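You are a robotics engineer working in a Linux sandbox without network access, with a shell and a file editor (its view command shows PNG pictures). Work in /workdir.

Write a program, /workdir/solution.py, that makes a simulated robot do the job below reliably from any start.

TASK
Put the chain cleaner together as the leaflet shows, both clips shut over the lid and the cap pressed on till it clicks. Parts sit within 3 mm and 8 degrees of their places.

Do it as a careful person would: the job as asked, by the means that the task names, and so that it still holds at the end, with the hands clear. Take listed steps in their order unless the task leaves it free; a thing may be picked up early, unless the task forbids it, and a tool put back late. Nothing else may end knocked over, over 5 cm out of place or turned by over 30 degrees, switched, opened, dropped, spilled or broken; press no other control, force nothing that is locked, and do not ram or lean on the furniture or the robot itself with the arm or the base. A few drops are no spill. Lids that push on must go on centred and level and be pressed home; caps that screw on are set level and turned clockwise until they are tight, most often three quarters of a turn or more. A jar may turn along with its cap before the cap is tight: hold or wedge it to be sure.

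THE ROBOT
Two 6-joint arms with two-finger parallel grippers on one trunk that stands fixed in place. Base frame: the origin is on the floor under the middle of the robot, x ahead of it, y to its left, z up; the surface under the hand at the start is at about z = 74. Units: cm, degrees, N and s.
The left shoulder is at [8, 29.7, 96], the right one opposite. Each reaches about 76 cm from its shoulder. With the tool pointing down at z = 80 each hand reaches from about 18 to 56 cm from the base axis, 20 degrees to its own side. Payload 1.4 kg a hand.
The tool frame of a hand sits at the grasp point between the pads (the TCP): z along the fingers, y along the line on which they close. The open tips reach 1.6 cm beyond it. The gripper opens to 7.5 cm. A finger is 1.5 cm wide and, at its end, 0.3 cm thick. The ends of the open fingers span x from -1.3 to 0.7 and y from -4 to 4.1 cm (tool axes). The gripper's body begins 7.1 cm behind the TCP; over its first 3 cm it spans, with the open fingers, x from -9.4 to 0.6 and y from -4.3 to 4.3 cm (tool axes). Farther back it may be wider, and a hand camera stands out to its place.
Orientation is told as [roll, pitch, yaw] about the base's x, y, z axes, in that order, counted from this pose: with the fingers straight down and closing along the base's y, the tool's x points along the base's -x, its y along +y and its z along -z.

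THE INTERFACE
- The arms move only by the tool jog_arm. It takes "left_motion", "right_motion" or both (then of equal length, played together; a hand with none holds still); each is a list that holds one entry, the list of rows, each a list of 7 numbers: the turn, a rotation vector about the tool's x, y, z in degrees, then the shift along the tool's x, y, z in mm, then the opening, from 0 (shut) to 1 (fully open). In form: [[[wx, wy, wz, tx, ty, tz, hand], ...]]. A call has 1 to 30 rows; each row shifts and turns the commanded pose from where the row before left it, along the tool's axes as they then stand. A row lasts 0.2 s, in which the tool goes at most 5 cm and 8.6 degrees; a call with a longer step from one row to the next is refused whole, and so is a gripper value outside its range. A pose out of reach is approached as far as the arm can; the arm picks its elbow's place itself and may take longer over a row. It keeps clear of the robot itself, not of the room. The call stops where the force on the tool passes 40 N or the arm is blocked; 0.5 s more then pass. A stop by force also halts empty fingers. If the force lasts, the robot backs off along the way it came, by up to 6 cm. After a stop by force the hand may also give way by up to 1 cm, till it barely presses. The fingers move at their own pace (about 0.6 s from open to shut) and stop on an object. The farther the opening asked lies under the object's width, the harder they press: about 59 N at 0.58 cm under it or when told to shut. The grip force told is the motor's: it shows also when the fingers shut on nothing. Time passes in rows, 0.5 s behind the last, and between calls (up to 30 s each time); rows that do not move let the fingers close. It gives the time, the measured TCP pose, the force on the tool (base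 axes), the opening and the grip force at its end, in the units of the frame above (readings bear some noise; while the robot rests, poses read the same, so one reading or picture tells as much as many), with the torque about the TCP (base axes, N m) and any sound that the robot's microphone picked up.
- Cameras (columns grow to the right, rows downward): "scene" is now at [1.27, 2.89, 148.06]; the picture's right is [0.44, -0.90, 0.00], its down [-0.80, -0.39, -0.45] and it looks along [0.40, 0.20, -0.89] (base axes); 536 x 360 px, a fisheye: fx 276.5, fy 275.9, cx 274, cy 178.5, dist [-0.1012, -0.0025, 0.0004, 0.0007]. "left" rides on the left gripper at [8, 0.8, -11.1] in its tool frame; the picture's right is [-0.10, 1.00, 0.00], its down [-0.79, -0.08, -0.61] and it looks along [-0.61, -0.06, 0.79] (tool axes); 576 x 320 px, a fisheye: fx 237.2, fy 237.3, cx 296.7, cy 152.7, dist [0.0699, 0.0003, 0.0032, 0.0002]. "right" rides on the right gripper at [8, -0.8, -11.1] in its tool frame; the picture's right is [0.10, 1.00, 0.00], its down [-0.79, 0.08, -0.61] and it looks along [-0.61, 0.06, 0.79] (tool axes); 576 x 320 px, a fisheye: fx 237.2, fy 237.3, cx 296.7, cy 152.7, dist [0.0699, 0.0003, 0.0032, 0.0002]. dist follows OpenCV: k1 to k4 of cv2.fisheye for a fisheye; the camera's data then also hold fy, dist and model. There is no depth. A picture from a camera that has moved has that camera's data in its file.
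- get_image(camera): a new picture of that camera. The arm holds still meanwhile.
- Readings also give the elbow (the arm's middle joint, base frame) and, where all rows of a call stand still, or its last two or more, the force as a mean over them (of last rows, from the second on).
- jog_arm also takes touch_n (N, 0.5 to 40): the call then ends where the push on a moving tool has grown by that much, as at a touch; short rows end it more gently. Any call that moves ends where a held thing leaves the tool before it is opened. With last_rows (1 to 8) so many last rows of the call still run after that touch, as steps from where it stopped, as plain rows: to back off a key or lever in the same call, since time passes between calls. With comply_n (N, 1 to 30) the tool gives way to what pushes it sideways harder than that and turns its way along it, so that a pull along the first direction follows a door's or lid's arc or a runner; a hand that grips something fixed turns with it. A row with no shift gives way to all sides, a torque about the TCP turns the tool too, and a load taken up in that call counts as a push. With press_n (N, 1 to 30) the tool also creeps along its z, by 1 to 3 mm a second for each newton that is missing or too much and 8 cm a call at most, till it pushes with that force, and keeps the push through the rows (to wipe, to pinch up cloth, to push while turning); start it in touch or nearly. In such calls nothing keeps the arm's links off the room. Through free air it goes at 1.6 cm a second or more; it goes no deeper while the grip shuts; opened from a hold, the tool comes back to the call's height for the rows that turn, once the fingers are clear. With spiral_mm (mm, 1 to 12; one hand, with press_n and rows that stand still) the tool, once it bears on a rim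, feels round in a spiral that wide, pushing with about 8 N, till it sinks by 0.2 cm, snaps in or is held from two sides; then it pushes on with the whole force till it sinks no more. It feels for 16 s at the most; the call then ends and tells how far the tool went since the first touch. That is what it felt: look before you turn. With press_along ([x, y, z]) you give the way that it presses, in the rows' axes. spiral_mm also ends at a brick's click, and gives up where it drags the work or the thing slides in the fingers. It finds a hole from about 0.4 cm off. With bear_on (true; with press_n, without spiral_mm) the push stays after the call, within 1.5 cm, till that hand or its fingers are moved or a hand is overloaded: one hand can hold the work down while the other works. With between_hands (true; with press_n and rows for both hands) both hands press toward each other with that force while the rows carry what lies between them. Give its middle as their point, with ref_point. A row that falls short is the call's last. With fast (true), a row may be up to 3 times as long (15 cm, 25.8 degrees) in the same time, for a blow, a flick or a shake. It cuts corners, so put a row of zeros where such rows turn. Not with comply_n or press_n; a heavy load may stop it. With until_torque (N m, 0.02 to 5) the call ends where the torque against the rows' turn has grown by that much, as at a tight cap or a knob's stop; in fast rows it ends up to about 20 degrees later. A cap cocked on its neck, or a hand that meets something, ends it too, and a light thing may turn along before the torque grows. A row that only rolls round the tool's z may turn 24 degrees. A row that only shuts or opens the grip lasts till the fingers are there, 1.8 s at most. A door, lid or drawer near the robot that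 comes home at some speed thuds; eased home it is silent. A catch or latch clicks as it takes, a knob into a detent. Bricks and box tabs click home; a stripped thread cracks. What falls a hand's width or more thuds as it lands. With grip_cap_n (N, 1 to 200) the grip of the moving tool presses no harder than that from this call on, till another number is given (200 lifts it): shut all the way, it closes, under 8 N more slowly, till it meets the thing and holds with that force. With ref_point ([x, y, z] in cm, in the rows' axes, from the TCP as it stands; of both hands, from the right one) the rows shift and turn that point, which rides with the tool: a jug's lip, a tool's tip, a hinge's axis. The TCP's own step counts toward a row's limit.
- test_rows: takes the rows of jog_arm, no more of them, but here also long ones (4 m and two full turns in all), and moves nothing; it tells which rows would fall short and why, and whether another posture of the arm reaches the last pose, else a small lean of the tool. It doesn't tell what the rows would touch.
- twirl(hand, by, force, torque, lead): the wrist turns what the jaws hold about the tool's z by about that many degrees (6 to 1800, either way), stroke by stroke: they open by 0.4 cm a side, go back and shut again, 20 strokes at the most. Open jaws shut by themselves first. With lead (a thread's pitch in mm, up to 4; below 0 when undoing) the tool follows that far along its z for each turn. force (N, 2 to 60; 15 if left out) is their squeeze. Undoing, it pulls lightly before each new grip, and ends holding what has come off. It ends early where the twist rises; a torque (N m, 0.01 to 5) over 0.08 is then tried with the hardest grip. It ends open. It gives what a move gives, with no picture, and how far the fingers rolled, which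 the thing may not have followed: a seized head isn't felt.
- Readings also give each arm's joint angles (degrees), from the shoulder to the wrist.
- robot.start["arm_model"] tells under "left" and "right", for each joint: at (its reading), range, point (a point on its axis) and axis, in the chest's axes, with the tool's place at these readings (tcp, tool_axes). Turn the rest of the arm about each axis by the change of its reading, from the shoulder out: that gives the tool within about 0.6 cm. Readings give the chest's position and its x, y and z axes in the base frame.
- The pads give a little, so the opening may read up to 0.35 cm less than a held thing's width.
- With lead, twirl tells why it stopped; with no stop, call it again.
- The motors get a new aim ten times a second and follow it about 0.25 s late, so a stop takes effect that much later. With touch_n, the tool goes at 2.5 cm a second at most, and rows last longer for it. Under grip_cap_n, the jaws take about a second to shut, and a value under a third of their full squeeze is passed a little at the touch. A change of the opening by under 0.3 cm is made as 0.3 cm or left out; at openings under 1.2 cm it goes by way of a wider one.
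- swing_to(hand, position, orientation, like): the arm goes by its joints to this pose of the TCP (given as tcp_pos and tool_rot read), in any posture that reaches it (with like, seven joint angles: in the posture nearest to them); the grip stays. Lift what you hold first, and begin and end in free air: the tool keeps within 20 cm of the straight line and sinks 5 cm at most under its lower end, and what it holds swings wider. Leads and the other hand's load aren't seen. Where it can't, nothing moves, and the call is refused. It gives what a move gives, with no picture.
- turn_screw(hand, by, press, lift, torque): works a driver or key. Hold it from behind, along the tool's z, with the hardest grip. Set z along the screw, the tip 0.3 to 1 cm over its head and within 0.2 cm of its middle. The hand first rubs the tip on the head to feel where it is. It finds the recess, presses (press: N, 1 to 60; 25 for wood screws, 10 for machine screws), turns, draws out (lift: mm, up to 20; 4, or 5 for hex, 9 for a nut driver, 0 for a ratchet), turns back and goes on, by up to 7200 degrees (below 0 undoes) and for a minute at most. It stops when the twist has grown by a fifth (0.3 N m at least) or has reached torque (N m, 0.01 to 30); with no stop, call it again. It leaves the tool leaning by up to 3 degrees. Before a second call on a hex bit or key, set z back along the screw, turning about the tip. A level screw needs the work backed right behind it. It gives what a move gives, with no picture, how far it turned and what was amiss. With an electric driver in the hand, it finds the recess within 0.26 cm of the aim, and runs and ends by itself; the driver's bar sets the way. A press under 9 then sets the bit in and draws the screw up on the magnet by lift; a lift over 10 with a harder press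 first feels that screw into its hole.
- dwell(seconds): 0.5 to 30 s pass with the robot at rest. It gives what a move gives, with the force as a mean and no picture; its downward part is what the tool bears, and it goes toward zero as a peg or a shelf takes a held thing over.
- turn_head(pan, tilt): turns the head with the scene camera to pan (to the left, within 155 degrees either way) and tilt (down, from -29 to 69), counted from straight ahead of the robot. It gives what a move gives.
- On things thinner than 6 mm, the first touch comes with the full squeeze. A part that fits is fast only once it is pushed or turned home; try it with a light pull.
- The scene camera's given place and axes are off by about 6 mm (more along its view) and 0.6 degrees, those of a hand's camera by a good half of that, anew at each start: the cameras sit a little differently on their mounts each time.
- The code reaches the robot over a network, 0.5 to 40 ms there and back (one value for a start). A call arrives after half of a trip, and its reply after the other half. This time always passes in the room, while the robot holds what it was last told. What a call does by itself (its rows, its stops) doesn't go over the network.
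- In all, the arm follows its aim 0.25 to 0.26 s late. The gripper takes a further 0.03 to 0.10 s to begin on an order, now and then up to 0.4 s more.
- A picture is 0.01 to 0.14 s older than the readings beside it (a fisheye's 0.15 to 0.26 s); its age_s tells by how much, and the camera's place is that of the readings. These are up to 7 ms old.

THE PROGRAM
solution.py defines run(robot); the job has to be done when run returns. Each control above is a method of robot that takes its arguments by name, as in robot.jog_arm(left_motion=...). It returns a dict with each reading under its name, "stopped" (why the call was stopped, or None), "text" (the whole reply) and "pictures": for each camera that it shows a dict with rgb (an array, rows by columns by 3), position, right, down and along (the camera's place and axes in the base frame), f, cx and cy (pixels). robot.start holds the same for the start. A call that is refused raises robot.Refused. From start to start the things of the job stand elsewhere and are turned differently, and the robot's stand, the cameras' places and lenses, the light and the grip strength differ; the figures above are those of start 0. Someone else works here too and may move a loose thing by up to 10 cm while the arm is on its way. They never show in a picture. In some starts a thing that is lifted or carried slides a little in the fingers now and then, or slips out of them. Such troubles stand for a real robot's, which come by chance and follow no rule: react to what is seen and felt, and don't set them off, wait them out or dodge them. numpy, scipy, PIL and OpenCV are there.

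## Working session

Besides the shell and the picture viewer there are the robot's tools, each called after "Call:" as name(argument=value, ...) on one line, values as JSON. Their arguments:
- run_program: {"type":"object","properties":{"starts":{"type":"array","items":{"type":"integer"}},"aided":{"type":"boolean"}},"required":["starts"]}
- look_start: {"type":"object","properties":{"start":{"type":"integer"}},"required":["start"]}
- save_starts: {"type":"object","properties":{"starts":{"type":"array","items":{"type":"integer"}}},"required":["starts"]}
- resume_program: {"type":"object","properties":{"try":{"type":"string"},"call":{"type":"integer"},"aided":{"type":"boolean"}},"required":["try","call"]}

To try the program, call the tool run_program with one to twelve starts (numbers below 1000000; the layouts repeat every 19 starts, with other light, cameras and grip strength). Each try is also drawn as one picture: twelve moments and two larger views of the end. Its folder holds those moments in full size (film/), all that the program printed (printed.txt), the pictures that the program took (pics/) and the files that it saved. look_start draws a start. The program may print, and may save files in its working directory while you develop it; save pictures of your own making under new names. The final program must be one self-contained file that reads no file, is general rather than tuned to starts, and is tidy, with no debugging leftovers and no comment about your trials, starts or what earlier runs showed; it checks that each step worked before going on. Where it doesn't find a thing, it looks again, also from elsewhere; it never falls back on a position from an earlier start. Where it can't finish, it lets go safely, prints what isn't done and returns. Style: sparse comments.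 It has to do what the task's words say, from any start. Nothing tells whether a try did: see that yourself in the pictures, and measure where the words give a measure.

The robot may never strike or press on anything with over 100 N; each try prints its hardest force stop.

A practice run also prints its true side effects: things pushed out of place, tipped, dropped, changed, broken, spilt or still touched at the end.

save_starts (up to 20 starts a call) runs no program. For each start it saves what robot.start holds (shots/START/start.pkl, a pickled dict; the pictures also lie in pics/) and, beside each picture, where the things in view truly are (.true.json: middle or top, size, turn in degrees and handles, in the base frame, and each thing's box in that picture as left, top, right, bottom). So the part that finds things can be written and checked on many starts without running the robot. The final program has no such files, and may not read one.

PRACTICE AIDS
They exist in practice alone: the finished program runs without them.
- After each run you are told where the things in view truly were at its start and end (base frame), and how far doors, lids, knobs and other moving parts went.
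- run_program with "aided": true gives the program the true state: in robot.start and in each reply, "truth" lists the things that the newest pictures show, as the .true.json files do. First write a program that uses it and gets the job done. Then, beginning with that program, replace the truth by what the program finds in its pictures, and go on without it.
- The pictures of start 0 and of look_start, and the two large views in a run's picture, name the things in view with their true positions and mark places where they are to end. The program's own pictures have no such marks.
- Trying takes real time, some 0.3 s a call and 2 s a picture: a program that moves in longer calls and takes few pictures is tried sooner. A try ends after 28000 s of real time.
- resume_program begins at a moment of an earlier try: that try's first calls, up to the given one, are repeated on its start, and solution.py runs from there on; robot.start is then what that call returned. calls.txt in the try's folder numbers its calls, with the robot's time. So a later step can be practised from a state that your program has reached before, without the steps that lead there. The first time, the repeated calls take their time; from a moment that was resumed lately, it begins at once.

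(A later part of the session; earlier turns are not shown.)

```bash
cd /workdir && cat src/h_rig.py src/i_find.py
```

```text
# ---------------------------------------------------------------- moving and looking

PARK = np.array([-45, -5, 100, 85, 90, 0.0])
OPEN = 7.5
# How far each joint trails its command, moving down (row 0) and up (row 1) in angle.
LAG = np.array([[-0.45, -1.9, -1.0, -1.3, -1.0, -0.8], [0.45, 1.4, 0.9, 1.0, 1.0, 0.8]])
STIFFNESS = np.array([80, 80, 80, 10, 10, 10.0])  # N m / rad


class Stopped(Failed):
    """A move ended early."""


class Arm:
    def __init__(self, start, hand):
        self.kin = Kinematics(start, hand)
        self.q = self.kin.read(start, hand)
        self.aim, self.width, self.opening = self.q.copy(), start[hand + "_gripper_width"], OPEN
        self.lag = LAG.copy()


def between(A, B, step=1.0, angle=4.0):
    r, d = rotvec(A[:3, :3].T @ B[:3, :3]), B[:3, 3] - A[:3, 3]
    n = int(max(np.linalg.norm(d) / step, np.degrees(np.linalg.norm(r)) / angle)) + 1
    return [pose(A[:3, :3] @ rot(r * t), A[:3, 3] + d * t) for t in np.arange(1, n + 1) / n]


def rows_through(poses, opening):
    steps = [inv(a) @ b for a, b in zip(poses, poses[1:])]
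    return [[*map(float, np.r_[np.degrees(rotvec(s[:3, :3])), 10 * s[:3, 3]]), opening / OPEN] for s in steps]


class Rig:
    def __init__(self, robot):
        self.robot = robot
        self.arms = {hand: Arm(robot.start, hand) for hand in HANDS}
        self.world = World(self.arms)
        self.reply, self.still, self.heard = robot.start, True, ""

    def note(self, reply):
        self.reply = reply
        self.heard += " ".join(line for line in reply["text"].split("\n") if line.startswith("heard"))
        for hand, arm in self.arms.items():
            q = arm.kin.read(reply, hand)
            self.world.arm_moved(hand, np.maximum(np.abs(q - arm.q) - 0.06, 0), 0)
            arm.q, arm.width = q, reply[hand + "_gripper_width"]

    def send(self, hand, aims, opening=None, pause=0, **options):
        """Plays joint commands as rows of tool steps."""
        arm = self.arms[hand]
        arm.opening = arm.opening if opening is None else float(np.clip(opening, 0, OPEN))
        aims = np.clip([arm.aim] + list(aims), arm.kin.low + 0.3, arm.kin.high - 0.3)
        poses = [arm.kin.forward(arm.aim)]
        for aim in aims[1:]:
            poses += between(poses[-1], arm.kin.forward(aim), 4.5, 8)
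        rows = rows_through(poses + poses[-1:] * pause, arm.opening)
        self.world.arm_moved(hand, 0, np.abs(np.diff(aims, axis=0)).sum(0))
        before, arm.aim, self.still = arm.aim, aims[-1], pause >= 2
        for i in range(0, len(rows), 30):
            try:
                self.note(self.robot.jog_arm(**{hand + "_motion": [rows[i:i + 30]]}, **options))
            except self.robot.Refused as reason:
                arm.aim = before if i == 0 else arm.q.copy()
                raise Stopped(f"a move of the {hand} arm was refused: {reason}")
            if self.reply["stopped"] or "out of reach" in self.reply["text"]:
                arm.aim, self.still = arm.q.copy(), False
                raise Stopped(f"the {hand} arm stopped: {self.reply['stopped'] or 'out of reach'}")

    def joints(self, hand):
        """True joint angles as far as they are known."""
        arm = self.arms[hand]
        return arm.q + self.world.joint_error(hand, arm.q, arm.aim - arm.q)

    def solve(self, hand, T, margin=0.0):
        """True joint angles for a true pose, or None where the readings could not get there."""
        kin = self.arms[hand].kin
        q = kin.inverse(inv(self.world.base(hand)[0]) @ T, -6)
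        if q is None:
            return None
        read = q - self.world.joint_error(hand, q, np.zeros(6))
        free = (read > kin.low + 1.5 + margin) & (read < kin.high - 1.5 - margin)
        return q if free.all() and 23 + 2 * margin < read[2] < 168 - margin and read[0] < 80 - margin else None

    def hindrance(self, hand, path, opening):
        """Asks what would stop the arm along a path: nothing, the other arm or something else."""
        arm = self.arms[hand]
        path = [path[i] for i in np.unique(np.linspace(0, len(path) - 1, 29).round().astype(int))]
        aims = [arm.aim] + [q - self.world.joint_error(hand, q, np.zeros(6)) + (0.5, 0, 1.5, 0, 0, 0) for q in path]
        try:
            reply = self.robot.test_rows(**{hand + "_motion": [rows_through([arm.kin.forward(q) for q in aims], opening)]})
        except self.robot.Refused:
            return "refused"
        return None if "fall short" not in reply["text"] else "arm" if "the other arm" in reply["text"] else "body"

    def follow(self, hand, path, opening=None, free=True, least=0.1, **options):
        """Leads the true joints along a path. Each command runs ahead by the joint's friction, and
        comes back at the end, so that the joint does not creep on."""
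        arm = self.arms[hand]
        at, aim, aims = self.joints(hand), arm.aim.copy(), []
        way, moved = np.zeros(6, int), np.zeros(6, bool)

        def command(q, lag):
            return q - self.world.joint_error(hand, q, lag) + lag

        for q in path:
            go = np.abs(q - at) > least
            way, at, moved = np.where(go, q > at, way), np.where(go, q, at), moved | go
            aim = np.where(go, command(at, arm.lag[way, np.arange(6)]), aim)
            aims.append(aim)
        self.send(hand, aims + [aim] * 3 + [np.where(moved, command(at, arm.lag.mean(0)), aim)], opening, 1, **options)
        self.still = True
        if free:
            arm.lag[way, np.arange(6)] += 0.25 * moved * np.clip(at - self.joints(hand), -0.6, 0.6)
            arm.lag = np.clip(arm.lag, LAG - 0.9, LAG + 0.9)

    def bear_down(self, hand, force, local):
        """Pushes straight down with a point on the tool, by commanding the joints past where they are."""
        arm = self.arms[hand]
        point = apply(arm.kin.forward(arm.q), np.array(local))
        give = np.degrees(arm.kin.jacobian(arm.q, point)[2] * -force * 1.8 / np.pi / STIFFNESS)
        aim = arm.q + give + arm.lag.mean(0) + np.clip(give, -1, 1) * (arm.lag[1] - arm.lag[0]) / 2
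        self.send(hand, np.linspace(arm.aim, aim, 5)[1:], pause=4)

    def straight(self, hand, poses, step):
        """Joint angles along straight lines through the poses."""
        poses, goals = poses[:1], poses[1:]
        for goal in goals:
            poses += between(poses[-1], goal, step, 4 * step)
        path = [self.solve(hand, T, -1) for T in poses[1:]]
        if path[-1] is None:
            raise Failed(f"the {hand} hand cannot reach there")
        return [q for q in path if q is not None]

    def line(self, hand, goals, step=0.8, **options):
        self.follow(hand, self.straight(hand, [self.world.pose(hand)] + goals, step), **options)

    def tool_at(self, hand, q):
        return self.world.base(hand)[0] @ self.arms[hand].kin.forward(q)

    def joint_path(self, hand, goals):
        """Joint angles, a row apart, that ease from goal to goal."""
        kin, path = self.arms[hand].kin, [self.joints(hand)]
        for goal in goals:
            start = path[-1]
            n = int(1.3 * max(len(between(kin.forward(start), kin.forward(goal), 3.0, 7)), np.abs(goal - start).max() / 7)) + 1
            t = np.arange(1, n + 1) / n
            path += list(start + np.outer(t - np.sin(2 * np.pi * t) / (4 * np.pi), goal - start))
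        return path[1:]

    def grip(self, hand, opening, force=None):
        options = {} if force is None else {"grip_cap_n": force}
        self.send(hand, [], opening, pause=4 if force is None else 8, **options)

    def turn_head(self, pan, tilt):
        self.note(self.robot.turn_head(pan=pan, tilt=tilt))
        self.still = False

    def look(self, camera):
        if not self.still:
            self.note(self.robot.dwell(seconds=0.5))
            self.still = True
        return self.world.picture(camera, self.robot.get_image(camera=camera)["pictures"][camera])


# ---------------------------------------------------------------- finding things

CELLS = np.moveaxis(np.mgrid[10:90.0, -50:70.0], 0, 2)
CELLS = np.dstack([CELLS, np.full(CELLS.shape[:2], TABLE)])
SURE = {"paddle": 1.15}


def in_reach(p):
    return (p[..., 0] > 17) & (p[..., 0] < 84) & (p[..., 1] > -38) & (p[..., 1] < 58)


class Finder:
    """Searches pictures for the things, and maps what else stands on the table."""

    def __init__(self, world):
        self.world = world
        self.bare = np.zeros(CELLS.shape[:2], bool)
        self.seen, self.paper = self.bare.copy(), self.bare.copy()
        self.eye = self.room = None

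    def covered(self, eye, bodies):
        rays = (CELLS - eye).reshape(-1, 3)
        hidden = sum(np.isfinite(solid.hit(apply(inv(T), eye), rays @ T[:3, :3])) for _, solid, T, _ in bodies)
        return ndimage.binary_dilation(hidden.reshape(self.bare.shape) > 0, np.ones((3, 3)), 2)

    def map(self, picture):
        camera = self.world.camera(picture)[0]
        uv = picture.project(apply(inv(camera), CELLS))
        free = picture.shows(uv, 6) & (unit(CELLS - camera[:3, 3])[..., 2] < -0.5)
        free &= ~self.covered(camera[:3, 3], self.world.bodies())
        self.bare |= free & (sample(picture.likeness("table"), uv) > 0.5)
        if picture.camera == "scene":
            self.eye = camera[:3, 3]
            self.seen |= free
            self.paper |= free & (sample(picture.likeness("paper"), uv) > 0.5)
        self.build()

    def explain(self, name):
        self.seen &= ~self.covered(self.eye, [b for b in self.world.bodies() if b[0] == name])
        self.build()

    def block(self, points):
        """Marks the table under some points as taken."""
        near = np.linalg.norm(CELLS[:, :, None, :2] - points[::3, :2], axis=3).min(2) < 1.5
        self.seen, self.bare = self.seen | near, self.bare & ~near
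        self.build()

    def build(self):
        """Large white patches are upright sheets; whatever else is not table counts as low."""
        clutter = ndimage.binary_opening(self.seen & ~self.bare, np.ones((2, 2)))
        sheets = ndimage.label(ndimage.binary_closing(self.paper & ~self.bare, iterations=3) & clutter)[0]
        large = np.bincount(sheets.ravel())[sheets] * (sheets > 0) > 130
        tall = ndimage.binary_dilation(ndimage.binary_fill_holes(large), iterations=3, mask=clutter)
        self.room = [ndimage.distance_transform_edt(~m) - ndimage.distance_transform_edt(m) for m in (clutter, tall)]

    def clearance(self, p):
        """Distance of points from the clutter."""
        at = (p[:, :2] - CELLS[0, 0, :2])[:, ::-1]
        low, tall = (sample(np.float32(room), at) for room in self.room)
        return np.minimum(np.maximum(low, p[:, 2] - TABLE - 4.2), np.maximum(tall + 0.15 * (p[:, 2] - TABLE), p[:, 2] - TABLE - 28))

    def blind_spots(self):
        """Places all over the table, beginning with those where most is unexplained."""
        table = ndimage.binary_closing(self.bare, iterations=5) & in_reach(CELLS)
        doubt, spots = ndimage.gaussian_filter(np.float32(table & ~self.bare), 3) + 1e-3 * table, []
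        while doubt.max() > 5e-4 and len(spots) < 10:
            spots.append(CELLS[np.unravel_index(doubt.argmax(), doubt.shape)])
            doubt[np.linalg.norm(CELLS - spots[-1], axis=2) < 14] = 0
        return spots

    def seeds(self, picture, camera, thing, rest, others, count):
        """Places on the table where a patch of the thing's colour lies."""
        solid = thing.solids[0][0]
        centre = apply(rest, solid.centre)
        uv = np.moveaxis(np.mgrid[:picture.size[1], :picture.size[0]][::-1], 0, 2)[::2, ::2]
        spots = on_plane(camera, picture.ray(uv), TABLE + centre[2])
        usable = in_reach(spots) & picture.shows(uv)
        if not usable.any():
            return []
        size = min(solid.radius, 0.4 * solid.radius + 0.6) * picture.focal[0] / (camera[2, 3] - TABLE) / 1.3
        like = np.max([picture.likeness(s.colour) for s, _ in self.world.assembly(thing.name) if s.radius >= solid.radius], 0)
        wood = picture.likeness("wood")
        response = cv2.GaussianBlur(like, (0, 0), 0.5 * size) * cv2.GaussianBlur(wood, (0, 0), 2 * size + 1)
        response = response[::2, ::2] * usable
        peaks = (response == ndimage.maximum_filter(response, 2 * int(0.6 * size + 1) + 1)) & (response > 0.05)
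        spots = spots[peaks][np.argsort(-response[peaks])]
        for _, other, T, _ in others:
            spots = spots[~(other.hit(apply(inv(T), camera[:3, 3]), (spots - camera[:3, 3]) @ T[:3, :3]) < 1.1)]
        return spots[:count]

    def rate(self, picture, camera, thing, T, others, window):
        """Score of a pose on the table, and the pose slid to where it fits best."""
        mine = [(None, solid, T @ local, None) for solid, local in self.world.assembly(thing.name)]
        centre = apply(T, mine[0][1].centre)
        scale = picture.focal[0] / np.linalg.norm(centre - camera[:3, 3])
        score, offset, share = self.world.match(picture, camera, mine, others, window * scale, on_wood=True)
        moved = on_plane(camera, picture.ray(picture.project(apply(inv(camera), centre)) + offset), centre[2])
        return score * min(1.0, 0.3 + share), shift(*(moved - centre)) @ T

    def settle(self, picture, camera, thing, T, others, period):
        """The best few turns and shifts of a pose on the table, with their scores."""
        def turned(T, angle, window):
            return self.rate(picture, camera, thing, shift(*T[:3, 3]) @ turn(z=angle) @ shift(*-T[:3, 3]) @ T, others, window)

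        tries = [turned(T, a, 0.4 + 0.5 * thing.solids[0][0].radius) for a in np.arange(0, max(min(period, 180), 1), 22.5)]
        scores = np.array([score for score, _ in tries])
        peaks = (scores >= np.maximum(np.roll(scores, 1), np.roll(scores, -1))) & (scores > max(0.2, 0.88 * scores.max()))
        out = []
        for i in np.flatnonzero(peaks)[:3]:
            for flip in (0, 180) if period == 360 else (0,):
                best = turned(tries[i][1], flip, 1.0)
                for angle in (10, 5, 2.5) if period else ():
                    best = max([best] + [turned(best[1], a, 0.5) for a in (-angle, angle)], key=lambda t: t[0])
                out.append(best)
        return out

    def search(self, picture, name, count=4):
        """Poses on the table at which the picture may show the thing, best first."""
        thing, camera = self.world.things[name], self.world.camera(picture)[0]
        others = [b for b in self.world.bodies() if b[0] != name and self.world.root(b[0]) != name]
        found = []
        rest, period = shift(z=thing.rest), PERIOD.get(thing.kind, 180)
        for spot in self.seeds(picture, camera, thing, rest, others, count):
            if all(np.linalg.norm(spot[:2] - T[:2, 3]) > 0.8 * thing.solids[0][0].radius for _, T in found):
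                found += self.settle(picture, camera, thing, shift(*spot[:2], TABLE) @ rest, others, period)
        return sorted(found, key=lambda t: -t[0])

    def identify(self, picture, name):
        """Takes the thing into the world if a hand's picture shows it beyond doubt."""
        world, thing = self.world, self.world.things[name]
        before, best = (world.x.copy(), world.P.copy(), thing.parent, thing.T), (SURE.get(thing.kind, 1.35),)
        for score, T in self.search(picture, name)[:4]:
            if score > 0.42 and np.linalg.norm(T[:3, 3] - picture.given[:3, 3]) < 46:
                world.put(name, None, T, spread(2, 2, 0.01, 0.1, 0.1, 6))
                x, P, share = world.fit(picture, [name], slide=False)
                others = [b for b in world.bodies(x) if b[0] != name and world.root(b[0]) != name]
                quality = (share[name] or 0) + self.rate(picture, world.camera(picture, x)[0], thing, world.frame(name, x)[0], others, 0)[0]
                say("      identify", name, T[:2, 3], round(yaw_of(T)), round(score, 2), round(quality, 2))  #D
                if quality > best[0]:
                    best = quality, T, x, P
        world.x, world.P, thing.parent, thing.T = before
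        if len(best) > 1:
            thing.parent, thing.T = None, best[1]
            world.accept(*best[2:])
            self.explain(name)
        return len(best) > 1
```

```bash
cd /workdir && cat src/j_plan.py
```

```text
# ---------------------------------------------------------------- planning

AROUND = range(0, 360, 15)
# Ways to grip: point in the thing, how far the tips go past it, width, turns of the tool, cost.
# The first one, with its first turn, is the grip for fitting the part.
WHEEL_GRIPS = [((0, 0, 1.25), 0.4, 1.8, (0,), 0), ((0, 0, 0.1), 0.6, 3.3, (90, 270), 1)]
GRIPS = {
    "tub": [((-2.7, 0, 4.2), 0.6, 4.4, (0, 180), 0), ((3.6, 0, 4.3), 0.6, 4.4, (0, 180), 1.5)],
    "magnet": [((0, 0, 1.75), 0.45, 1.6, (270,), 0)],
    "sponge": [((0, 0, 4.85), 0.45, 3.6, (0,), 0), ((0, 0, 4.2), 0.6, 2.0, (90,), 0.3)],
    "brush": WHEEL_GRIPS,
    "paddle": WHEEL_GRIPS,
    "handle": [((0, 0.3, 1.1), 0.7, 2.1, (270, 90), 0)],
    "lid": [((-1.5, 0, 2.0), 0.6, 4.4, (0,), 0), ((0, 0, 3.4), 0.4, 1.3, AROUND[:12], 1.5)],
    "cap": [((0, 0, 0.75), 0.45, 2.1, (0,), 0)],
}
FITTING_TILTS = {"magnet": (-8, 0), "handle": (-3, 5), "sponge": (0, 15), "lid": (0, 12), "cap": (0, 15)}
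TILTS = (0, 15, 30, 40, 48, 56, 64, -15)
LENS = (8.4, 0, -12)
BALLS = np.array([[*LENS, 2.4], [3.5, 0, -12, 2.2], [-4.4, 0, -9.5, 5.2], [-4.4, 0, -15, 4.2]])
FINGER_BALLS = np.array([[0, 0.2, 0.9, 0.9], [-0.9, 0.4, -1, 1.6], [-1.2, 1.1, -4.3, 2.2], [-4, 0.9, -3.8, 2.0], [-8, 1.2, -5.2, 2.1]])


def grasp(point, depth, yaw, tilt):
    return shift(*point) @ turn(z=yaw) @ turn(y=-tilt) @ pose(DOWN) @ shift(z=depth - 1.6)


def symmetries(kind):
    turns = [turn(z=a) for a in {0: AROUND, 180: (0, 180), 360: (0,)}[PERIOD.get(kind, 180)]]
    return [S @ turn(y=-a) for S in turns for a in TILTS] if kind in REST else turns


def other(hand):
    return HANDS[hand == "left"]


def home(q):
    return np.r_[min(q[0], 50), PARK[1:5], q[5]]


class Pick:
    def __init__(self, cost, hand, symmetry, grip, width):
        self.cost, self.hand, self.symmetry, self.grip, self.width = cost, hand, symmetry, grip, width
        self.opening = min(OPEN, width + 1.7)


class Planner:
    def __init__(self, rig, finder):
        self.rig, self.world, self.finder = rig, rig.world, finder
        self.random = np.random.default_rng(0)
        self.fingers = [MODELS[name][0].cloud for name in ("finger+", "finger-")]

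    def obstacles(self, *without):
        return [b for b in self.world.bodies() if b[0] not in HANDS + without and self.world.root(b[0]) not in without]

    @staticmethod
    def distance(p, obstacles):
        d = np.full(len(p), 9.0)
        for _, solid, T, _ in obstacles:
            near = np.linalg.norm(p - apply(T, solid.centre), axis=1) < solid.radius + 7
            if near.any():
                d[near] = np.minimum(d[near], solid.distance(apply(inv(T), p[near])))
        return d

    def balls(self, hand, q, width):
        """The arm and hand as spheres: centres and radii."""
        _, joints, T = self.rig.arms[hand].kin.chain(q)
        own = np.concatenate([BALLS] + [(FINGER_BALLS + (0, width / 2, 0, 0)) * (1, s, 1, 1) for s in (-1, 1)])
        links = np.concatenate([np.linspace(a, b, 6)[1:] for a, b in zip(joints[1:5], joints[2:])])
        return apply(self.world.base(hand)[0], np.r_[apply(T, own[:, :3]), links]), np.r_[own[:, 3], np.full(len(links), 4.2)]

    def present(self, hand):
        return self.balls(hand, self.rig.joints(hand), self.rig.arms[hand].width)

    @staticmethod
    def apart(a, b):
        return (np.linalg.norm(a[0][:, None] - b[0], axis=2) - a[1][:, None] - b[1]).min()

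    def near_body(self, hand, q):
        centres, radii = self.balls(hand, q, OPEN)
        return q[2] > 142 or q[0] > 70 or (centres[:14, 0] - radii[:14]).min() < 17

    def strain(self, hand, T, margin=2.0):
        """Joint angles for a pose and a cost that grows toward the joints' limits, or None."""
        q = self.rig.solve(hand, T, margin)
        if q is None:
            return None
        kin = self.rig.arms[hand].kin
        room = np.r_[np.minimum(q - kin.low, kin.high - q), q[2] - 25, 150 - q[2], 75 - q[0]].clip(0)
        return q, np.exp(-room / 8).sum() + (abs(q[4] - 90) / 70) ** 2 + (q[5] / 170) ** 2

    def hand_cost(self, hand, T, opening, obstacles, near_body=np.inf, margin=0.3):
        """Cost of bringing the hand down to a pose; infinite where it would not fit."""
        found = self.strain(hand, T)
        if found is None or self.rig.solve(hand, shift(z=4) @ T) is None:
            return np.inf
        tips = np.concatenate([apply(T @ shift(y=s * opening / 2), cloud) for s, cloud in zip((1, -1), self.fingers)])
        centres, radii = (np.delete(v, np.s_[4:14], 0) for v in self.balls(hand, found[0], opening))
        fine = min(self.distance(tips + (0, 0, up), obstacles).min() for up in (0, 2))
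        coarse = (np.minimum(self.distance(centres, obstacles), centres[:, 2] - TABLE) - radii).min()
        clutter = min(self.finder.clearance(tips).min(), (self.finder.clearance(centres) - radii).min())
        if fine < margin or coarse < 0.2 or tips[:, 2].min() < TABLE + 0.1 or clutter < -2.5:
            return np.inf
        return (found[1] + (tilt_of(T) / 45) ** 2 + 1.5 * max(0, 1.2 - fine) + max(0, 1.5 - coarse)
                + 1.2 * max(0, 1.5 - clutter) + (near_body if self.near_body(hand, found[0]) else 0))

    def permitted(self, hand, T, opening):
        ends = [self.rig.solve(hand, shift(z=up) @ T, -2) for up in (4, -0.3)]
        if ends[0] is None or ends[1] is None:
            return False
        path = self.rig.joint_path(hand, [home(ends[0])] + ends)
        return not any(self.near_body(hand, q) for q in ends) or self.rig.hindrance(hand, path, opening) in (None, "arm")

    def picks(self, name, hand, fitting, count=1, at=None):
        """Ways to take a thing, best first."""
        thing = self.world.things[name]
        at, obstacles, out = self.world.pose(name) if at is None else at, self.obstacles(name), []
        for i, (point, depth, width, yaws, cost) in enumerate(GRIPS[thing.kind][:1 if fitting else None]):
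            rolls = thing.kind in REST
            tilts = FITTING_TILTS.get(thing.kind, (0,)) if fitting or (rolls and i == 0) else TILTS
            for symmetry in [np.eye(4)] if rolls and i else symmetries(thing.kind):
                for yaw in yaws[:1 if fitting else None]:
                    for k, tilt in enumerate(tilts):
                        T = at @ symmetry @ grasp(point, depth, yaw, tilt)
                        low = apply(T, np.array([[0.55, 0, 1.6], [-0.55, 0, 1.6]]))[:, 2].min()
                        T = shift(z=max(0, TABLE + 0.28 - low)) @ T
                        pick = Pick(cost + 0.4 * k * fitting, hand, symmetry, inv(at @ symmetry) @ T, width)
                        pick.cost += self.hand_cost(hand, T, pick.opening, obstacles, np.inf if fitting else 1.5, 0.0 if thing.parent else 0.3)
                        out.append(pick)
        out = sorted((p for p in out if p.cost < np.inf), key=lambda p: p.cost)[:40]
        return list(islice((p for p in out if self.permitted(hand, at @ p.symmetry @ p.grip, p.opening)), count))

    def work_zone(self, tub):
        """Points on the table that the tub, its handle and the fingers around them need."""
        zone = np.r_[np.mgrid[-8:9:2, -5:6:2].reshape(2, -1).T, np.mgrid[-6:-1:2, -12:-5:2].reshape(2, -1).T, [[6, -7], [8, -7]]]
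        return apply(tub, np.c_[zone, np.full(len(zone), 0.8)])

    def in_the_way(self, tub):
        zone = self.work_zone(tub)
        return [name for name, thing in self.world.things.items() if name != "tub" and thing.T is not None and thing.parent is None
                and self.distance(zone, [b for b in self.obstacles() if b[0] == name]).min() < 1.6]

    def work_cost(self, tub):
        """How awkward it is to fit the parts with the tub in this pose."""
        offset = tub[:2, 3] - self.rig.arms["left"].kin.foot
        radius, azimuth = np.linalg.norm(offset), np.degrees(np.arctan2(offset[1], offset[0]))
        room = self.finder.clearance(self.work_zone(tub)).min()
        return (((radius - 31) / 6) ** 2 + ((azimuth + 24) / 16) ** 2 + (wrap(yaw_of(tub) - azimuth) / 12) ** 2
                + 4 * max(0, 2 - room) + 3 * max(0, 35.5 - tub[0, 3]))

    def work_pose(self):
        foot = self.rig.arms["left"].kin.foot
        poses = [shift(*foot, TABLE) @ turn(z=a) @ shift(x=r) for a in range(-44, 5, 4) for r in np.arange(27, 40, 1.5)]
        poses = sorted(poses, key=self.work_cost)[:60]
        return min(poses, key=lambda T: self.work_cost(T) + 1.5 * len(self.in_the_way(T)))

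    def spots(self, name, tub):
        """Free places on the table near the left arm, best first: cost and pose."""
        thing, obstacles, out = self.world.things[name], self.obstacles(name), []
        zone, cloud = self.work_zone(tub), thing.cloud()[::3]
        foot = self.rig.arms["left"].kin.foot
        for x, y in np.mgrid[24:56:2.5, -14:52:2.5].reshape(2, -1).T:
            radius = np.linalg.norm((x, y) - foot)
            for yaw in range(0, min(PERIOD.get(thing.kind, 180), 360) or 1, 30) if 24 < radius < 49 else ():
                T = thing.on_table(x, y, yaw)
                p = apply(T, cloud)
                room = min(self.finder.clearance(p * (1, 1, 0)).min() - 1, np.linalg.norm(p[:, None, :2] - zone[:, :2], axis=2).min() - 0.5)
                if room > 1.5:
                    room = min(room, self.distance(p, obstacles).min())
                if room > 1.5:
                    out.append((((radius - 36) / 11) ** 2 + 0.5 * max(0, 4.5 - room), T))
        return sorted(out, key=lambda t: t[0])

    def transfer(self, name, goals, then_fit):
        """The best way to carry a thing to one of the goals: a pick, and the pose in which it is put down."""
        thing, obstacles = self.world.things[name], self.obstacles(name)
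        picks = sorted((p for hand in HANDS for p in self.picks(name, hand, False, 8)), key=lambda p: p.cost)
        turns = np.arange(0, 360, PERIOD.get(thing.kind, 180) or 30)
        best = (np.inf, None, None)
        for cost, goal in goals:
            if not picks or cost + picks[0].cost > best[0]:
                break
            ways = []
            for pick in picks:
                for T in (goal @ turn(z=a) @ pick.symmetry for a in turns):
                    found = self.strain(pick.hand, T @ pick.grip)
                    if found is not None:
                        ways.append((pick.cost + found[1], pick, T))
            for _, pick, T in sorted(ways, key=lambda w: w[0])[:3]:
                total = cost + pick.cost + 0.7 * self.hand_cost(pick.hand, T @ pick.grip, pick.opening, obstacles)
                if total < best[0] and then_fit:
                    total += min([p.cost for p in self.picks(name, "left", True, at=goal)] + [8])
                if total < best[0]:
                    best = total, pick, T
        return best

    def set_down(self, name, goals):
        """The best of the goals for a thing as it is held."""
        thing, obstacles = self.world.things[name], self.obstacles(name)
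        turns, ways = np.arange(0, 360, PERIOD.get(thing.kind, 180) or 30), []
        for cost, goal in goals:
            for T in (goal @ turn(z=a) for a in turns):
                found = self.strain(thing.parent, T @ inv(thing.T))
                ways += [] if found is None else [(cost + found[1], cost, T)]
        ways = [(cost + self.hand_cost(thing.parent, T @ inv(thing.T), thing.width + 1.5, obstacles), T)
                for _, cost, T in sorted(ways, key=lambda w: w[0])[:60]]
        return min(ways + [(1e3, None)], key=lambda w: w[0])[1]

    def room(self, centres, radii, obstacles):
        free = np.minimum(self.distance(centres, obstacles), self.finder.clearance(centres))
        return (np.minimum(free, centres[:, 2] - TABLE) - radii).min()

    def view(self, hand, target, wish, opening=OPEN, keep_clear=(), blockers=(), aside=0):
        """Joint angles from which the hand's camera sees a point well. wish gives the cost of a direction."""
        mount, obstacles, now = self.world.mounts[hand], self.obstacles(), self.rig.joints(hand)
        low, high = np.array([(19, -360, 17, -100, 12, -aside), (36, 720, 88, 100, 22, aside)])

        def judge(choice):
            distance, azimuth, elevation, roll, above, beside = choice
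            sight = turn(z=azimuth) @ turn(y=elevation - 90) @ turn(z=roll) @ pose(DOWN)
            eye = shift(*target) @ sight @ shift(z=-distance)
            found = self.strain(hand, eye @ turn(x=beside) @ turn(y=above) @ shift(*-mount[:3, 3]), 4)
            if found is None:
                return np.inf, None, choice
            (q, cost), eye = found, eye[:3, 3]
            balls = self.balls(hand, q, opening)
            fault = max(0, 3.3 - self.room(*balls, obstacles)) + 3 * self.near_body(hand, q)
            fault += max([0] + [2.6 - self.apart(balls, b) for b in keep_clear])
            fault += sum(3 * (solid.hit(apply(inv(T), eye), (target - eye)[None] @ T[:3, :3])[0] < 1) for _, solid, T, _ in blockers)
            cost += distance / 6 + wish(sight[:3, 2]) + np.abs(q - now).sum() / 400 + (beside / 60) ** 2
            return cost + 4 * fault, q if fault < 0.6 else None, choice

        found = [judge(self.random.uniform(low, high)) for _ in range(500)]
        for size in (1, 1, 0.6, 0.6, 0.3, 0.3) if keep_clear else (0.6,):
            found = sorted(found, key=lambda t: t[0])[:10]
            found += [judge(np.clip(self.random.normal(choice, size * np.array([3, 20, 8, 20, 3, 12])), low, high))
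                      for _, _, choice in found for _ in range(12)]
        say("      view", min(found, key=lambda t: t[0])) if keep_clear else 0  #D
        return min([t[:2] for t in found if t[1] is not None] + [(np.inf, None)], key=lambda t: t[0])

    def route(self, hand, goal, opening, shun):
        """A joint path to the goal that keeps clear of the table's things, and its distance from the other arm."""
        rig, start = self.rig, self.rig.joints(hand)
        kin, obstacles, width = rig.arms[hand].kin, self.obstacles(hand), rig.arms[hand].width if opening is None else opening
        held = [apply(thing.T, thing.cloud()[::4]) for thing in self.world.things.values() if thing.parent == hand]
        base, partner = self.world.base(hand)[0], self.present(other(hand))

        def room(q):
            centres, radii = self.balls(hand, q, width)
            for cloud in held:
                centres, radii = np.r_[centres, apply(base @ kin.forward(q), cloud)], np.r_[radii, np.zeros(len(cloud))]
            return self.room(centres, radii, obstacles), self.apart((centres, radii), partner)

        def raised(q, height):
            T = base @ kin.forward(q)
            up = rig.solve(hand, shift(z=max(0, TABLE + height - T[2, 3])) @ T)
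            return [] if up is None or T[2, 3] > TABLE + height - 1 else [up]

        ends, best = (room(start)[0], room(goal)[0]), (-np.inf,)
        for vias in ([], raised(start, 12) + raised(goal, 12), raised(start, 18) + raised(goal, 18),
                     raised(start, 14) + [home(start)] + raised(goal, 14), raised(start, 14) + [home(goal)] + raised(goal, 14),
                     raised(start, 14) + [home(start), home(goal)] + raised(goal, 14), [home(start), home(goal)]):
            path = rig.joint_path(hand, vias + [goal])
            gone = np.r_[0, np.cumsum(np.linalg.norm(np.diff([kin.forward(q)[:3, 3] for q in path], axis=0), axis=1))]
            needed = np.minimum(3.0, np.minimum(ends[0] + 0.3 * gone, ends[1] + 0.3 * (gone[-1] - gone)) - 0.4)
            free, apart = np.array([room(q) for q in path]).T
            worth, apart = min(0, (free - needed).min()), apart.min()
            if worth > best[0] and (apart < 8 or any(self.near_body(hand, q) for q in path)):
                hindrance = rig.hindrance(hand, path, width)
                worth, apart = worth - 50 * (hindrance not in (None, "arm")), min(apart, -5) if hindrance == "arm" else apart
            worth += shun * min(0, apart - 1.8)
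            if worth > best[0]:
                best = worth, path, apart
            if worth == 0:
                break
        say("      route", hand, round(best[0], 1), len(best[1]), round(best[2], 1)) if best[0] < 0 else 0  #D
        return best[1:]
```

```bash
cd /workdir && cat src/k_hands.py
```

```text
# ---------------------------------------------------------------- handling things

SQUEEZE = {"sponge": 12, "cap": 18, "handle": 55, "magnet": 45}
NUDGED = spread(0.25, 0.25, 0.005, 0.05, 0.05, 2)
GRIPPED = spread(0.08, 0.015, 0.08, 0.6, 1.5, 0.6)
SLID = spread(0.12, 0, 0.12, 0, 2.5, 0)
SWUNG = spread(0.08, 0, 0.08, 0, 6, 0)
SUBSETS = [[j for j in range(6) if n >> j & 1] for n in range(1, 64)]


class Hands:
    def __init__(self, robot):
        self.rig = Rig(robot)
        self.world, self.things = self.rig.world, self.rig.world.things
        self.finder = Finder(self.world)
        self.planner = Planner(self.rig, self.finder)

    def held(self, hand):
        return next((name for name, thing in self.things.items() if thing.parent == hand), None)

    def unsettle(self, name, scale=1.0):
        """Allows for a thing having moved, in the ways that it can."""
        thing = self.things[name]
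        if thing.parent in HANDS:
            self.world.loosen(name, scale * (SWUNG if name == "handle" else SLID), thing.pads)
        elif thing.parent is None:
            self.world.loosen(name, scale * NUDGED, pose(thing.T[:3, :3].T))
        else:
            self.world.loosen(name, scale * spread(0.1, 0.1, 0.12, 2, 2, 2))

    def reshape(self, picture, names):
        """The sponge is as narrow as the grip makes it; the paddle shows its blades from the side."""
        world, sponge, paddle = self.world, self.things["sponge"], self.things["paddle"]
        sizes = {"xy"[int(abs(sponge.T[1, 1]) > 0.7)]: self.rig.arms[sponge.parent].width / 2 + 0.02} if sponge.parent in HANDS else {}
        sponge.shape(sponge_model(**sizes) if sizes else MODELS["sponge"])
        if "paddle" in names:
            T, camera, blades = world.pose("paddle"), world.camera(picture)[0], MODELS["blades"][0]
            if abs(unit(apply(inv(T), camera[:3, 3]))[1]) > 0.6:
                others = [b for b in world.bodies() if b[0] != "paddle"]
                phase = max(range(0, 36, 3), key=lambda a: world.match(picture, camera, [(None, blades, T @ turn(y=a), None)], others, 3)[0])
                paddle.solids = [(blades, turn(y=phase))]

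    def see(self, hand, *names):
        """Takes a picture and updates the things from it. Tells for each whether it was there (None: out of view)."""
        world, names = self.world, [name for name in names if self.things[name].T is not None]
        self.picture = picture = self.rig.look(hand)
        self.reshape(picture, names)
        x, P, share = world.fit(picture, [hand] + names)
        for name in names:
            if share[name] is not None and (self.things[name].parent == hand or share[name] < 0.55):
                before = world.P.copy()
                self.unsettle(name, 3)
                again = world.fit(picture, [hand] + names)
                if (again[2][name] or 0) > max(share[name] + 0.1, 0.48):
                    say("      MOVED", name, round(share[name], 2))  #D
                    x, P, share = again
                else:
                    world.P = before
        there = {name: None if share[name] is None else bool(share[name] > 0.28) for name in names}
        if False in there.values():
            x, P, _ = world.fit(picture, [hand] + [name for name in names if there[name]])
        world.accept(x, P)
        report(self, hand, share)  #D
        self.things["paddle"].shape(MODELS["paddle"])
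        return there

    def in_view(self, name):
        T = inv(self.world.camera(self.picture)[0]) @ self.world.pose(name)
        return self.picture.shows(self.picture.project(apply(T, self.things[name].cloud())), 8).all()

    def travel(self, hand, goal, opening=None):
        """Goes to joint angles or a pose by a clear way; an idle other arm makes room."""
        q = goal if goal.ndim == 1 else self.rig.solve(hand, goal)
        if q is None:
            raise Failed(f"the {hand} hand cannot reach there")
        idle = self.held(other(hand)) is None and np.abs(self.rig.joints(other(hand)) - PARK).max() > 5
        path, apart = self.planner.route(hand, q, opening, 0.1 if idle else 1)
        if apart < 1.8 and idle:
            self.rig.follow(other(hand), self.planner.route(other(hand), PARK, None, 1)[0])
            path = self.planner.route(hand, q, opening, 1)[0]
        self.rig.follow(hand, path, opening)

    def park(self, hand):
        if np.abs(self.rig.joints(hand) - PARK).max() > 5:
            self.rig.follow(hand, self.planner.route(hand, PARK, None, 1)[0])

    def separate(self):
        """Draws the arms apart where they have come too near each other."""
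        rig, planner = self.rig, self.planner
        for hand in sorted(HANDS, key=lambda h: -self.world.pose(h)[2, 3]):
            partner, ways = planner.present(other(hand)), []
            if planner.apart(planner.present(hand), partner) > 1.8:
                return
            for x, y in np.mgrid[-4:5:4, -4:5:4].reshape(2, -1).T:
                q = rig.solve(hand, shift(x, y, 3) @ self.world.pose(hand))
                if q is not None and rig.hindrance(hand, rig.joint_path(hand, [q]), rig.arms[hand].width) is None:
                    balls = planner.balls(hand, q, rig.arms[hand].width)
                    ways.append((planner.apart(balls, partner) + 3 * min(0, planner.room(*balls, planner.obstacles(hand))), q))
            if ways and (self.world.pose(hand)[2, 3] > TABLE + 9 or self.held(hand) is None):
                rig.follow(hand, rig.joint_path(hand, [max(ways, key=lambda w: w[0])[1]]))

    def lift(self, hand, height):
        """Raises the hand, drawing it in where it is at the end of its reach."""
        T = self.world.pose(hand)
        inward = unit(self.rig.arms[hand].kin.foot - T[:2, 3])
        goals = [shift(*inward * d, height) @ T for d in (0, 0.5, 1.5, 3, -2)]
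        self.rig.line(hand, [next((G for G in goals if self.rig.solve(hand, G) is not None), goals[0])])

    def miss(self, hand, local, goal, tolerance, arc):
        """Error of a frame on the tool from its goal and what each joint does to it, both in tolerances.
        With arc, it is the error that would remain after the shoulder alone has set the height."""
        T, axes = self.world.pose(hand) @ local, np.kron(np.eye(2), goal[:3, :3].T)
        error = axes @ np.r_[goal[:3, 3] - T[:3, 3], rotvec(goal[:3, :3] @ T[:3, :3].T)]
        J = axes @ self.rig.arms[hand].kin.jacobian(self.rig.joints(hand), apply(inv(self.world.base(hand)[0]), T[:3, 3]))
        M = np.eye(6)
        M[:2, 2] = -arc * J[:2, 1] / J[2, 1]
        return M @ error / tolerance, M @ J / tolerance[:, None]

    def steer(self, hand, local, goal, tolerance, arc=False, tries=8):
        """Joints stop with some scatter, so few are moved at a time, again and again till the error is small."""
        for n in range(tries):
            error, J = self.miss(hand, local, goal, tolerance, arc)
            say("        steer", error) if VERBOSE else 0  #D
            if np.abs(error).max() < 1:
                return n
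            best = (-np.inf, None)
            for joints in SUBSETS:
                A, step = J[:, joints], np.zeros(6)
                step[joints] = np.linalg.solve(A.T @ A + 0.05 * np.eye(len(joints)), A.T @ error)
                rest, scatter = np.abs(error - J @ step), np.sqrt((A * A).sum(1) * 0.16 ** 2 + 0.02)
                chance = np.log(special.ndtr((1 - rest) / scatter) - special.ndtr((-1 - rest) / scatter) + 1e-12).sum()
                best = max(best, (chance - 0.1 * rest @ rest, step), key=lambda t: t[0])
            self.rig.follow(hand, [self.rig.joints(hand) + best[1].clip(-2.5, 2.5)], least=0.02)
        return tries

    def confirm(self, hand, name):
        """Makes sure that a loose thing still lies where it was."""
        before = self.world.pose(name)
        near = [n for n, t in self.things.items() if n != name and t.T is not None and t.parent is None
                and np.linalg.norm(t.T[:2, 3] - before[:2, 3]) < (24 if n == "tub" else 12)]
        for n in near + [name]:
            self.unsettle(n, 0.1)
        for n, there in self.see(hand, name, *near).items():
            if there is False and (n == name or self.in_view(n)) and not self.finder.identify(self.picture, n):
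                self.lose(n)
        if self.things[name].T is None:
            raise Moved(f"the {name} is not where it was")
        moved = inv(before) @ self.world.pose(name)
        if np.linalg.norm(moved[:2, 3]) > 2 or abs(wrap(yaw_of(moved))) * (PERIOD.get(self.things[name].kind, 1) > 0) > 20:
            raise Moved(f"the {name} has moved")

    def lose(self, name):
        thing = self.things[name]
        say("    LOST", name)  #D
        if thing.T is not None:
            thing.last = self.world.pose(name)[:3, 3]
        thing.T = thing.parent = None

    def take(self, name, pick):
        hand, rig, world, thing = pick.hand, self.rig, self.world, self.things[name]

        def goal(up=0.0):
            return shift(z=up) @ world.pose(name) @ pick.symmetry @ pick.grip

        self.park(other(hand))
        self.travel(hand, goal(4), pick.opening)
        self.confirm(hand, name)
        rig.line(hand, [goal(1.8)])
        self.confirm(hand, name)
        self.steer(hand, np.eye(4), goal(1.8), spread(0.25, 0.2, 0.4, 2.5, 3, 3), tries=3)
        rig.line(hand, [goal()])
        self.confirm(hand, name)
        self.steer(hand, shift(z=1.1), goal() @ shift(z=1.1), spread(0.13, 0.12, 0.11, 1.2, 2, 2), tries=6)
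        rig.grip(hand, 0, SQUEEZE.get(thing.kind, 22))
        width = rig.arms[hand].width
        say("    took", name, "width", width, rig.reply[hand + "_grasp_force"])  #D
        if not -(2 if name == "sponge" else 0.55) < width - pick.width < 0.35:
            rig.grip(hand, pick.opening)
            self.unsettle(name, 2)
            raise Failed(f"the {name} is not in the fingers")
        world.hand_over(name, hand, pick.symmetry)
        thing.pads, thing.width = pick.grip @ shift(z=1.1), pick.width
        pads = thing.T @ thing.pads
        squared = pose(rot(np.cross(pads[:3, 1], (0, 1, 0))) @ pads[:3, :3], pads[:3, 3] * (1, 0, 1))
        world.put(name, hand, squared @ inv(thing.pads), np.zeros(6))
        world.loosen(name, GRIPPED, thing.pads)
        self.see(hand, name)
        self.lift(hand, 3)
        self.check_grip(hand, name)

    def let_go(self, hand, name, gap):
        """Opens the fingers till they are clear of a thing by the gap."""
        opening = min(OPEN, self.things[name].width + 2 * gap)
        for _ in range(4):
            self.rig.grip(hand, opening)
            if self.rig.arms[hand].width > opening - 0.25:
                return
            say("    WEDGED", self.rig.arms[hand].width)  #D
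            self.rig.grip(hand, self.rig.arms[hand].width - 0.35)
            self.lift(hand, 0.3)

    def check_grip(self, hand, name, *others):
        self.unsettle(name, 0.07)
        there = self.see(hand, name, *others)
        if self.rig.arms[hand].width < 0.6:
            raise Failed(f"the {name} has slipped")
        return there

    def put_down(self, hand, name, goal):
        rig, world, thing = self.rig, self.world, self.things[name]
        self.park(other(hand))
        self.travel(hand, shift(z=3) @ goal @ inv(thing.T))
        self.check_grip(hand, name)
        rig.line(hand, [shift(z=0.7) @ goal @ inv(thing.T)])
        self.steer(hand, thing.T, shift(z=0.5) @ goal, spread(0.4, 0.4, 0.3, 1.5, 1.5, 3), tries=4)
        rig.line(hand, [shift(z=TABLE - 0.12 - apply(world.pose(name), thing.cloud())[:, 2].min()) @ world.pose(hand)], free=False)
        T = world.pose(name)
        say("    set down", round(apply(T, thing.cloud())[:, 2].min() - TABLE, 2), round(tilt_of(T), 1))  #D
        if apply(T, thing.cloud())[:, 2].min() > TABLE + 0.7:
            self.finder.block(apply(T, thing.cloud()))
            raise Failed(f"something lies under the {name}")
        self.let_go(hand, name, 0.75)
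        world.put(name, None, thing.on_table(*T[:2, 3], yaw_of(T)), 2 * NUDGED)
        self.lift(hand, 4)
        self.confirm(hand, name)
```

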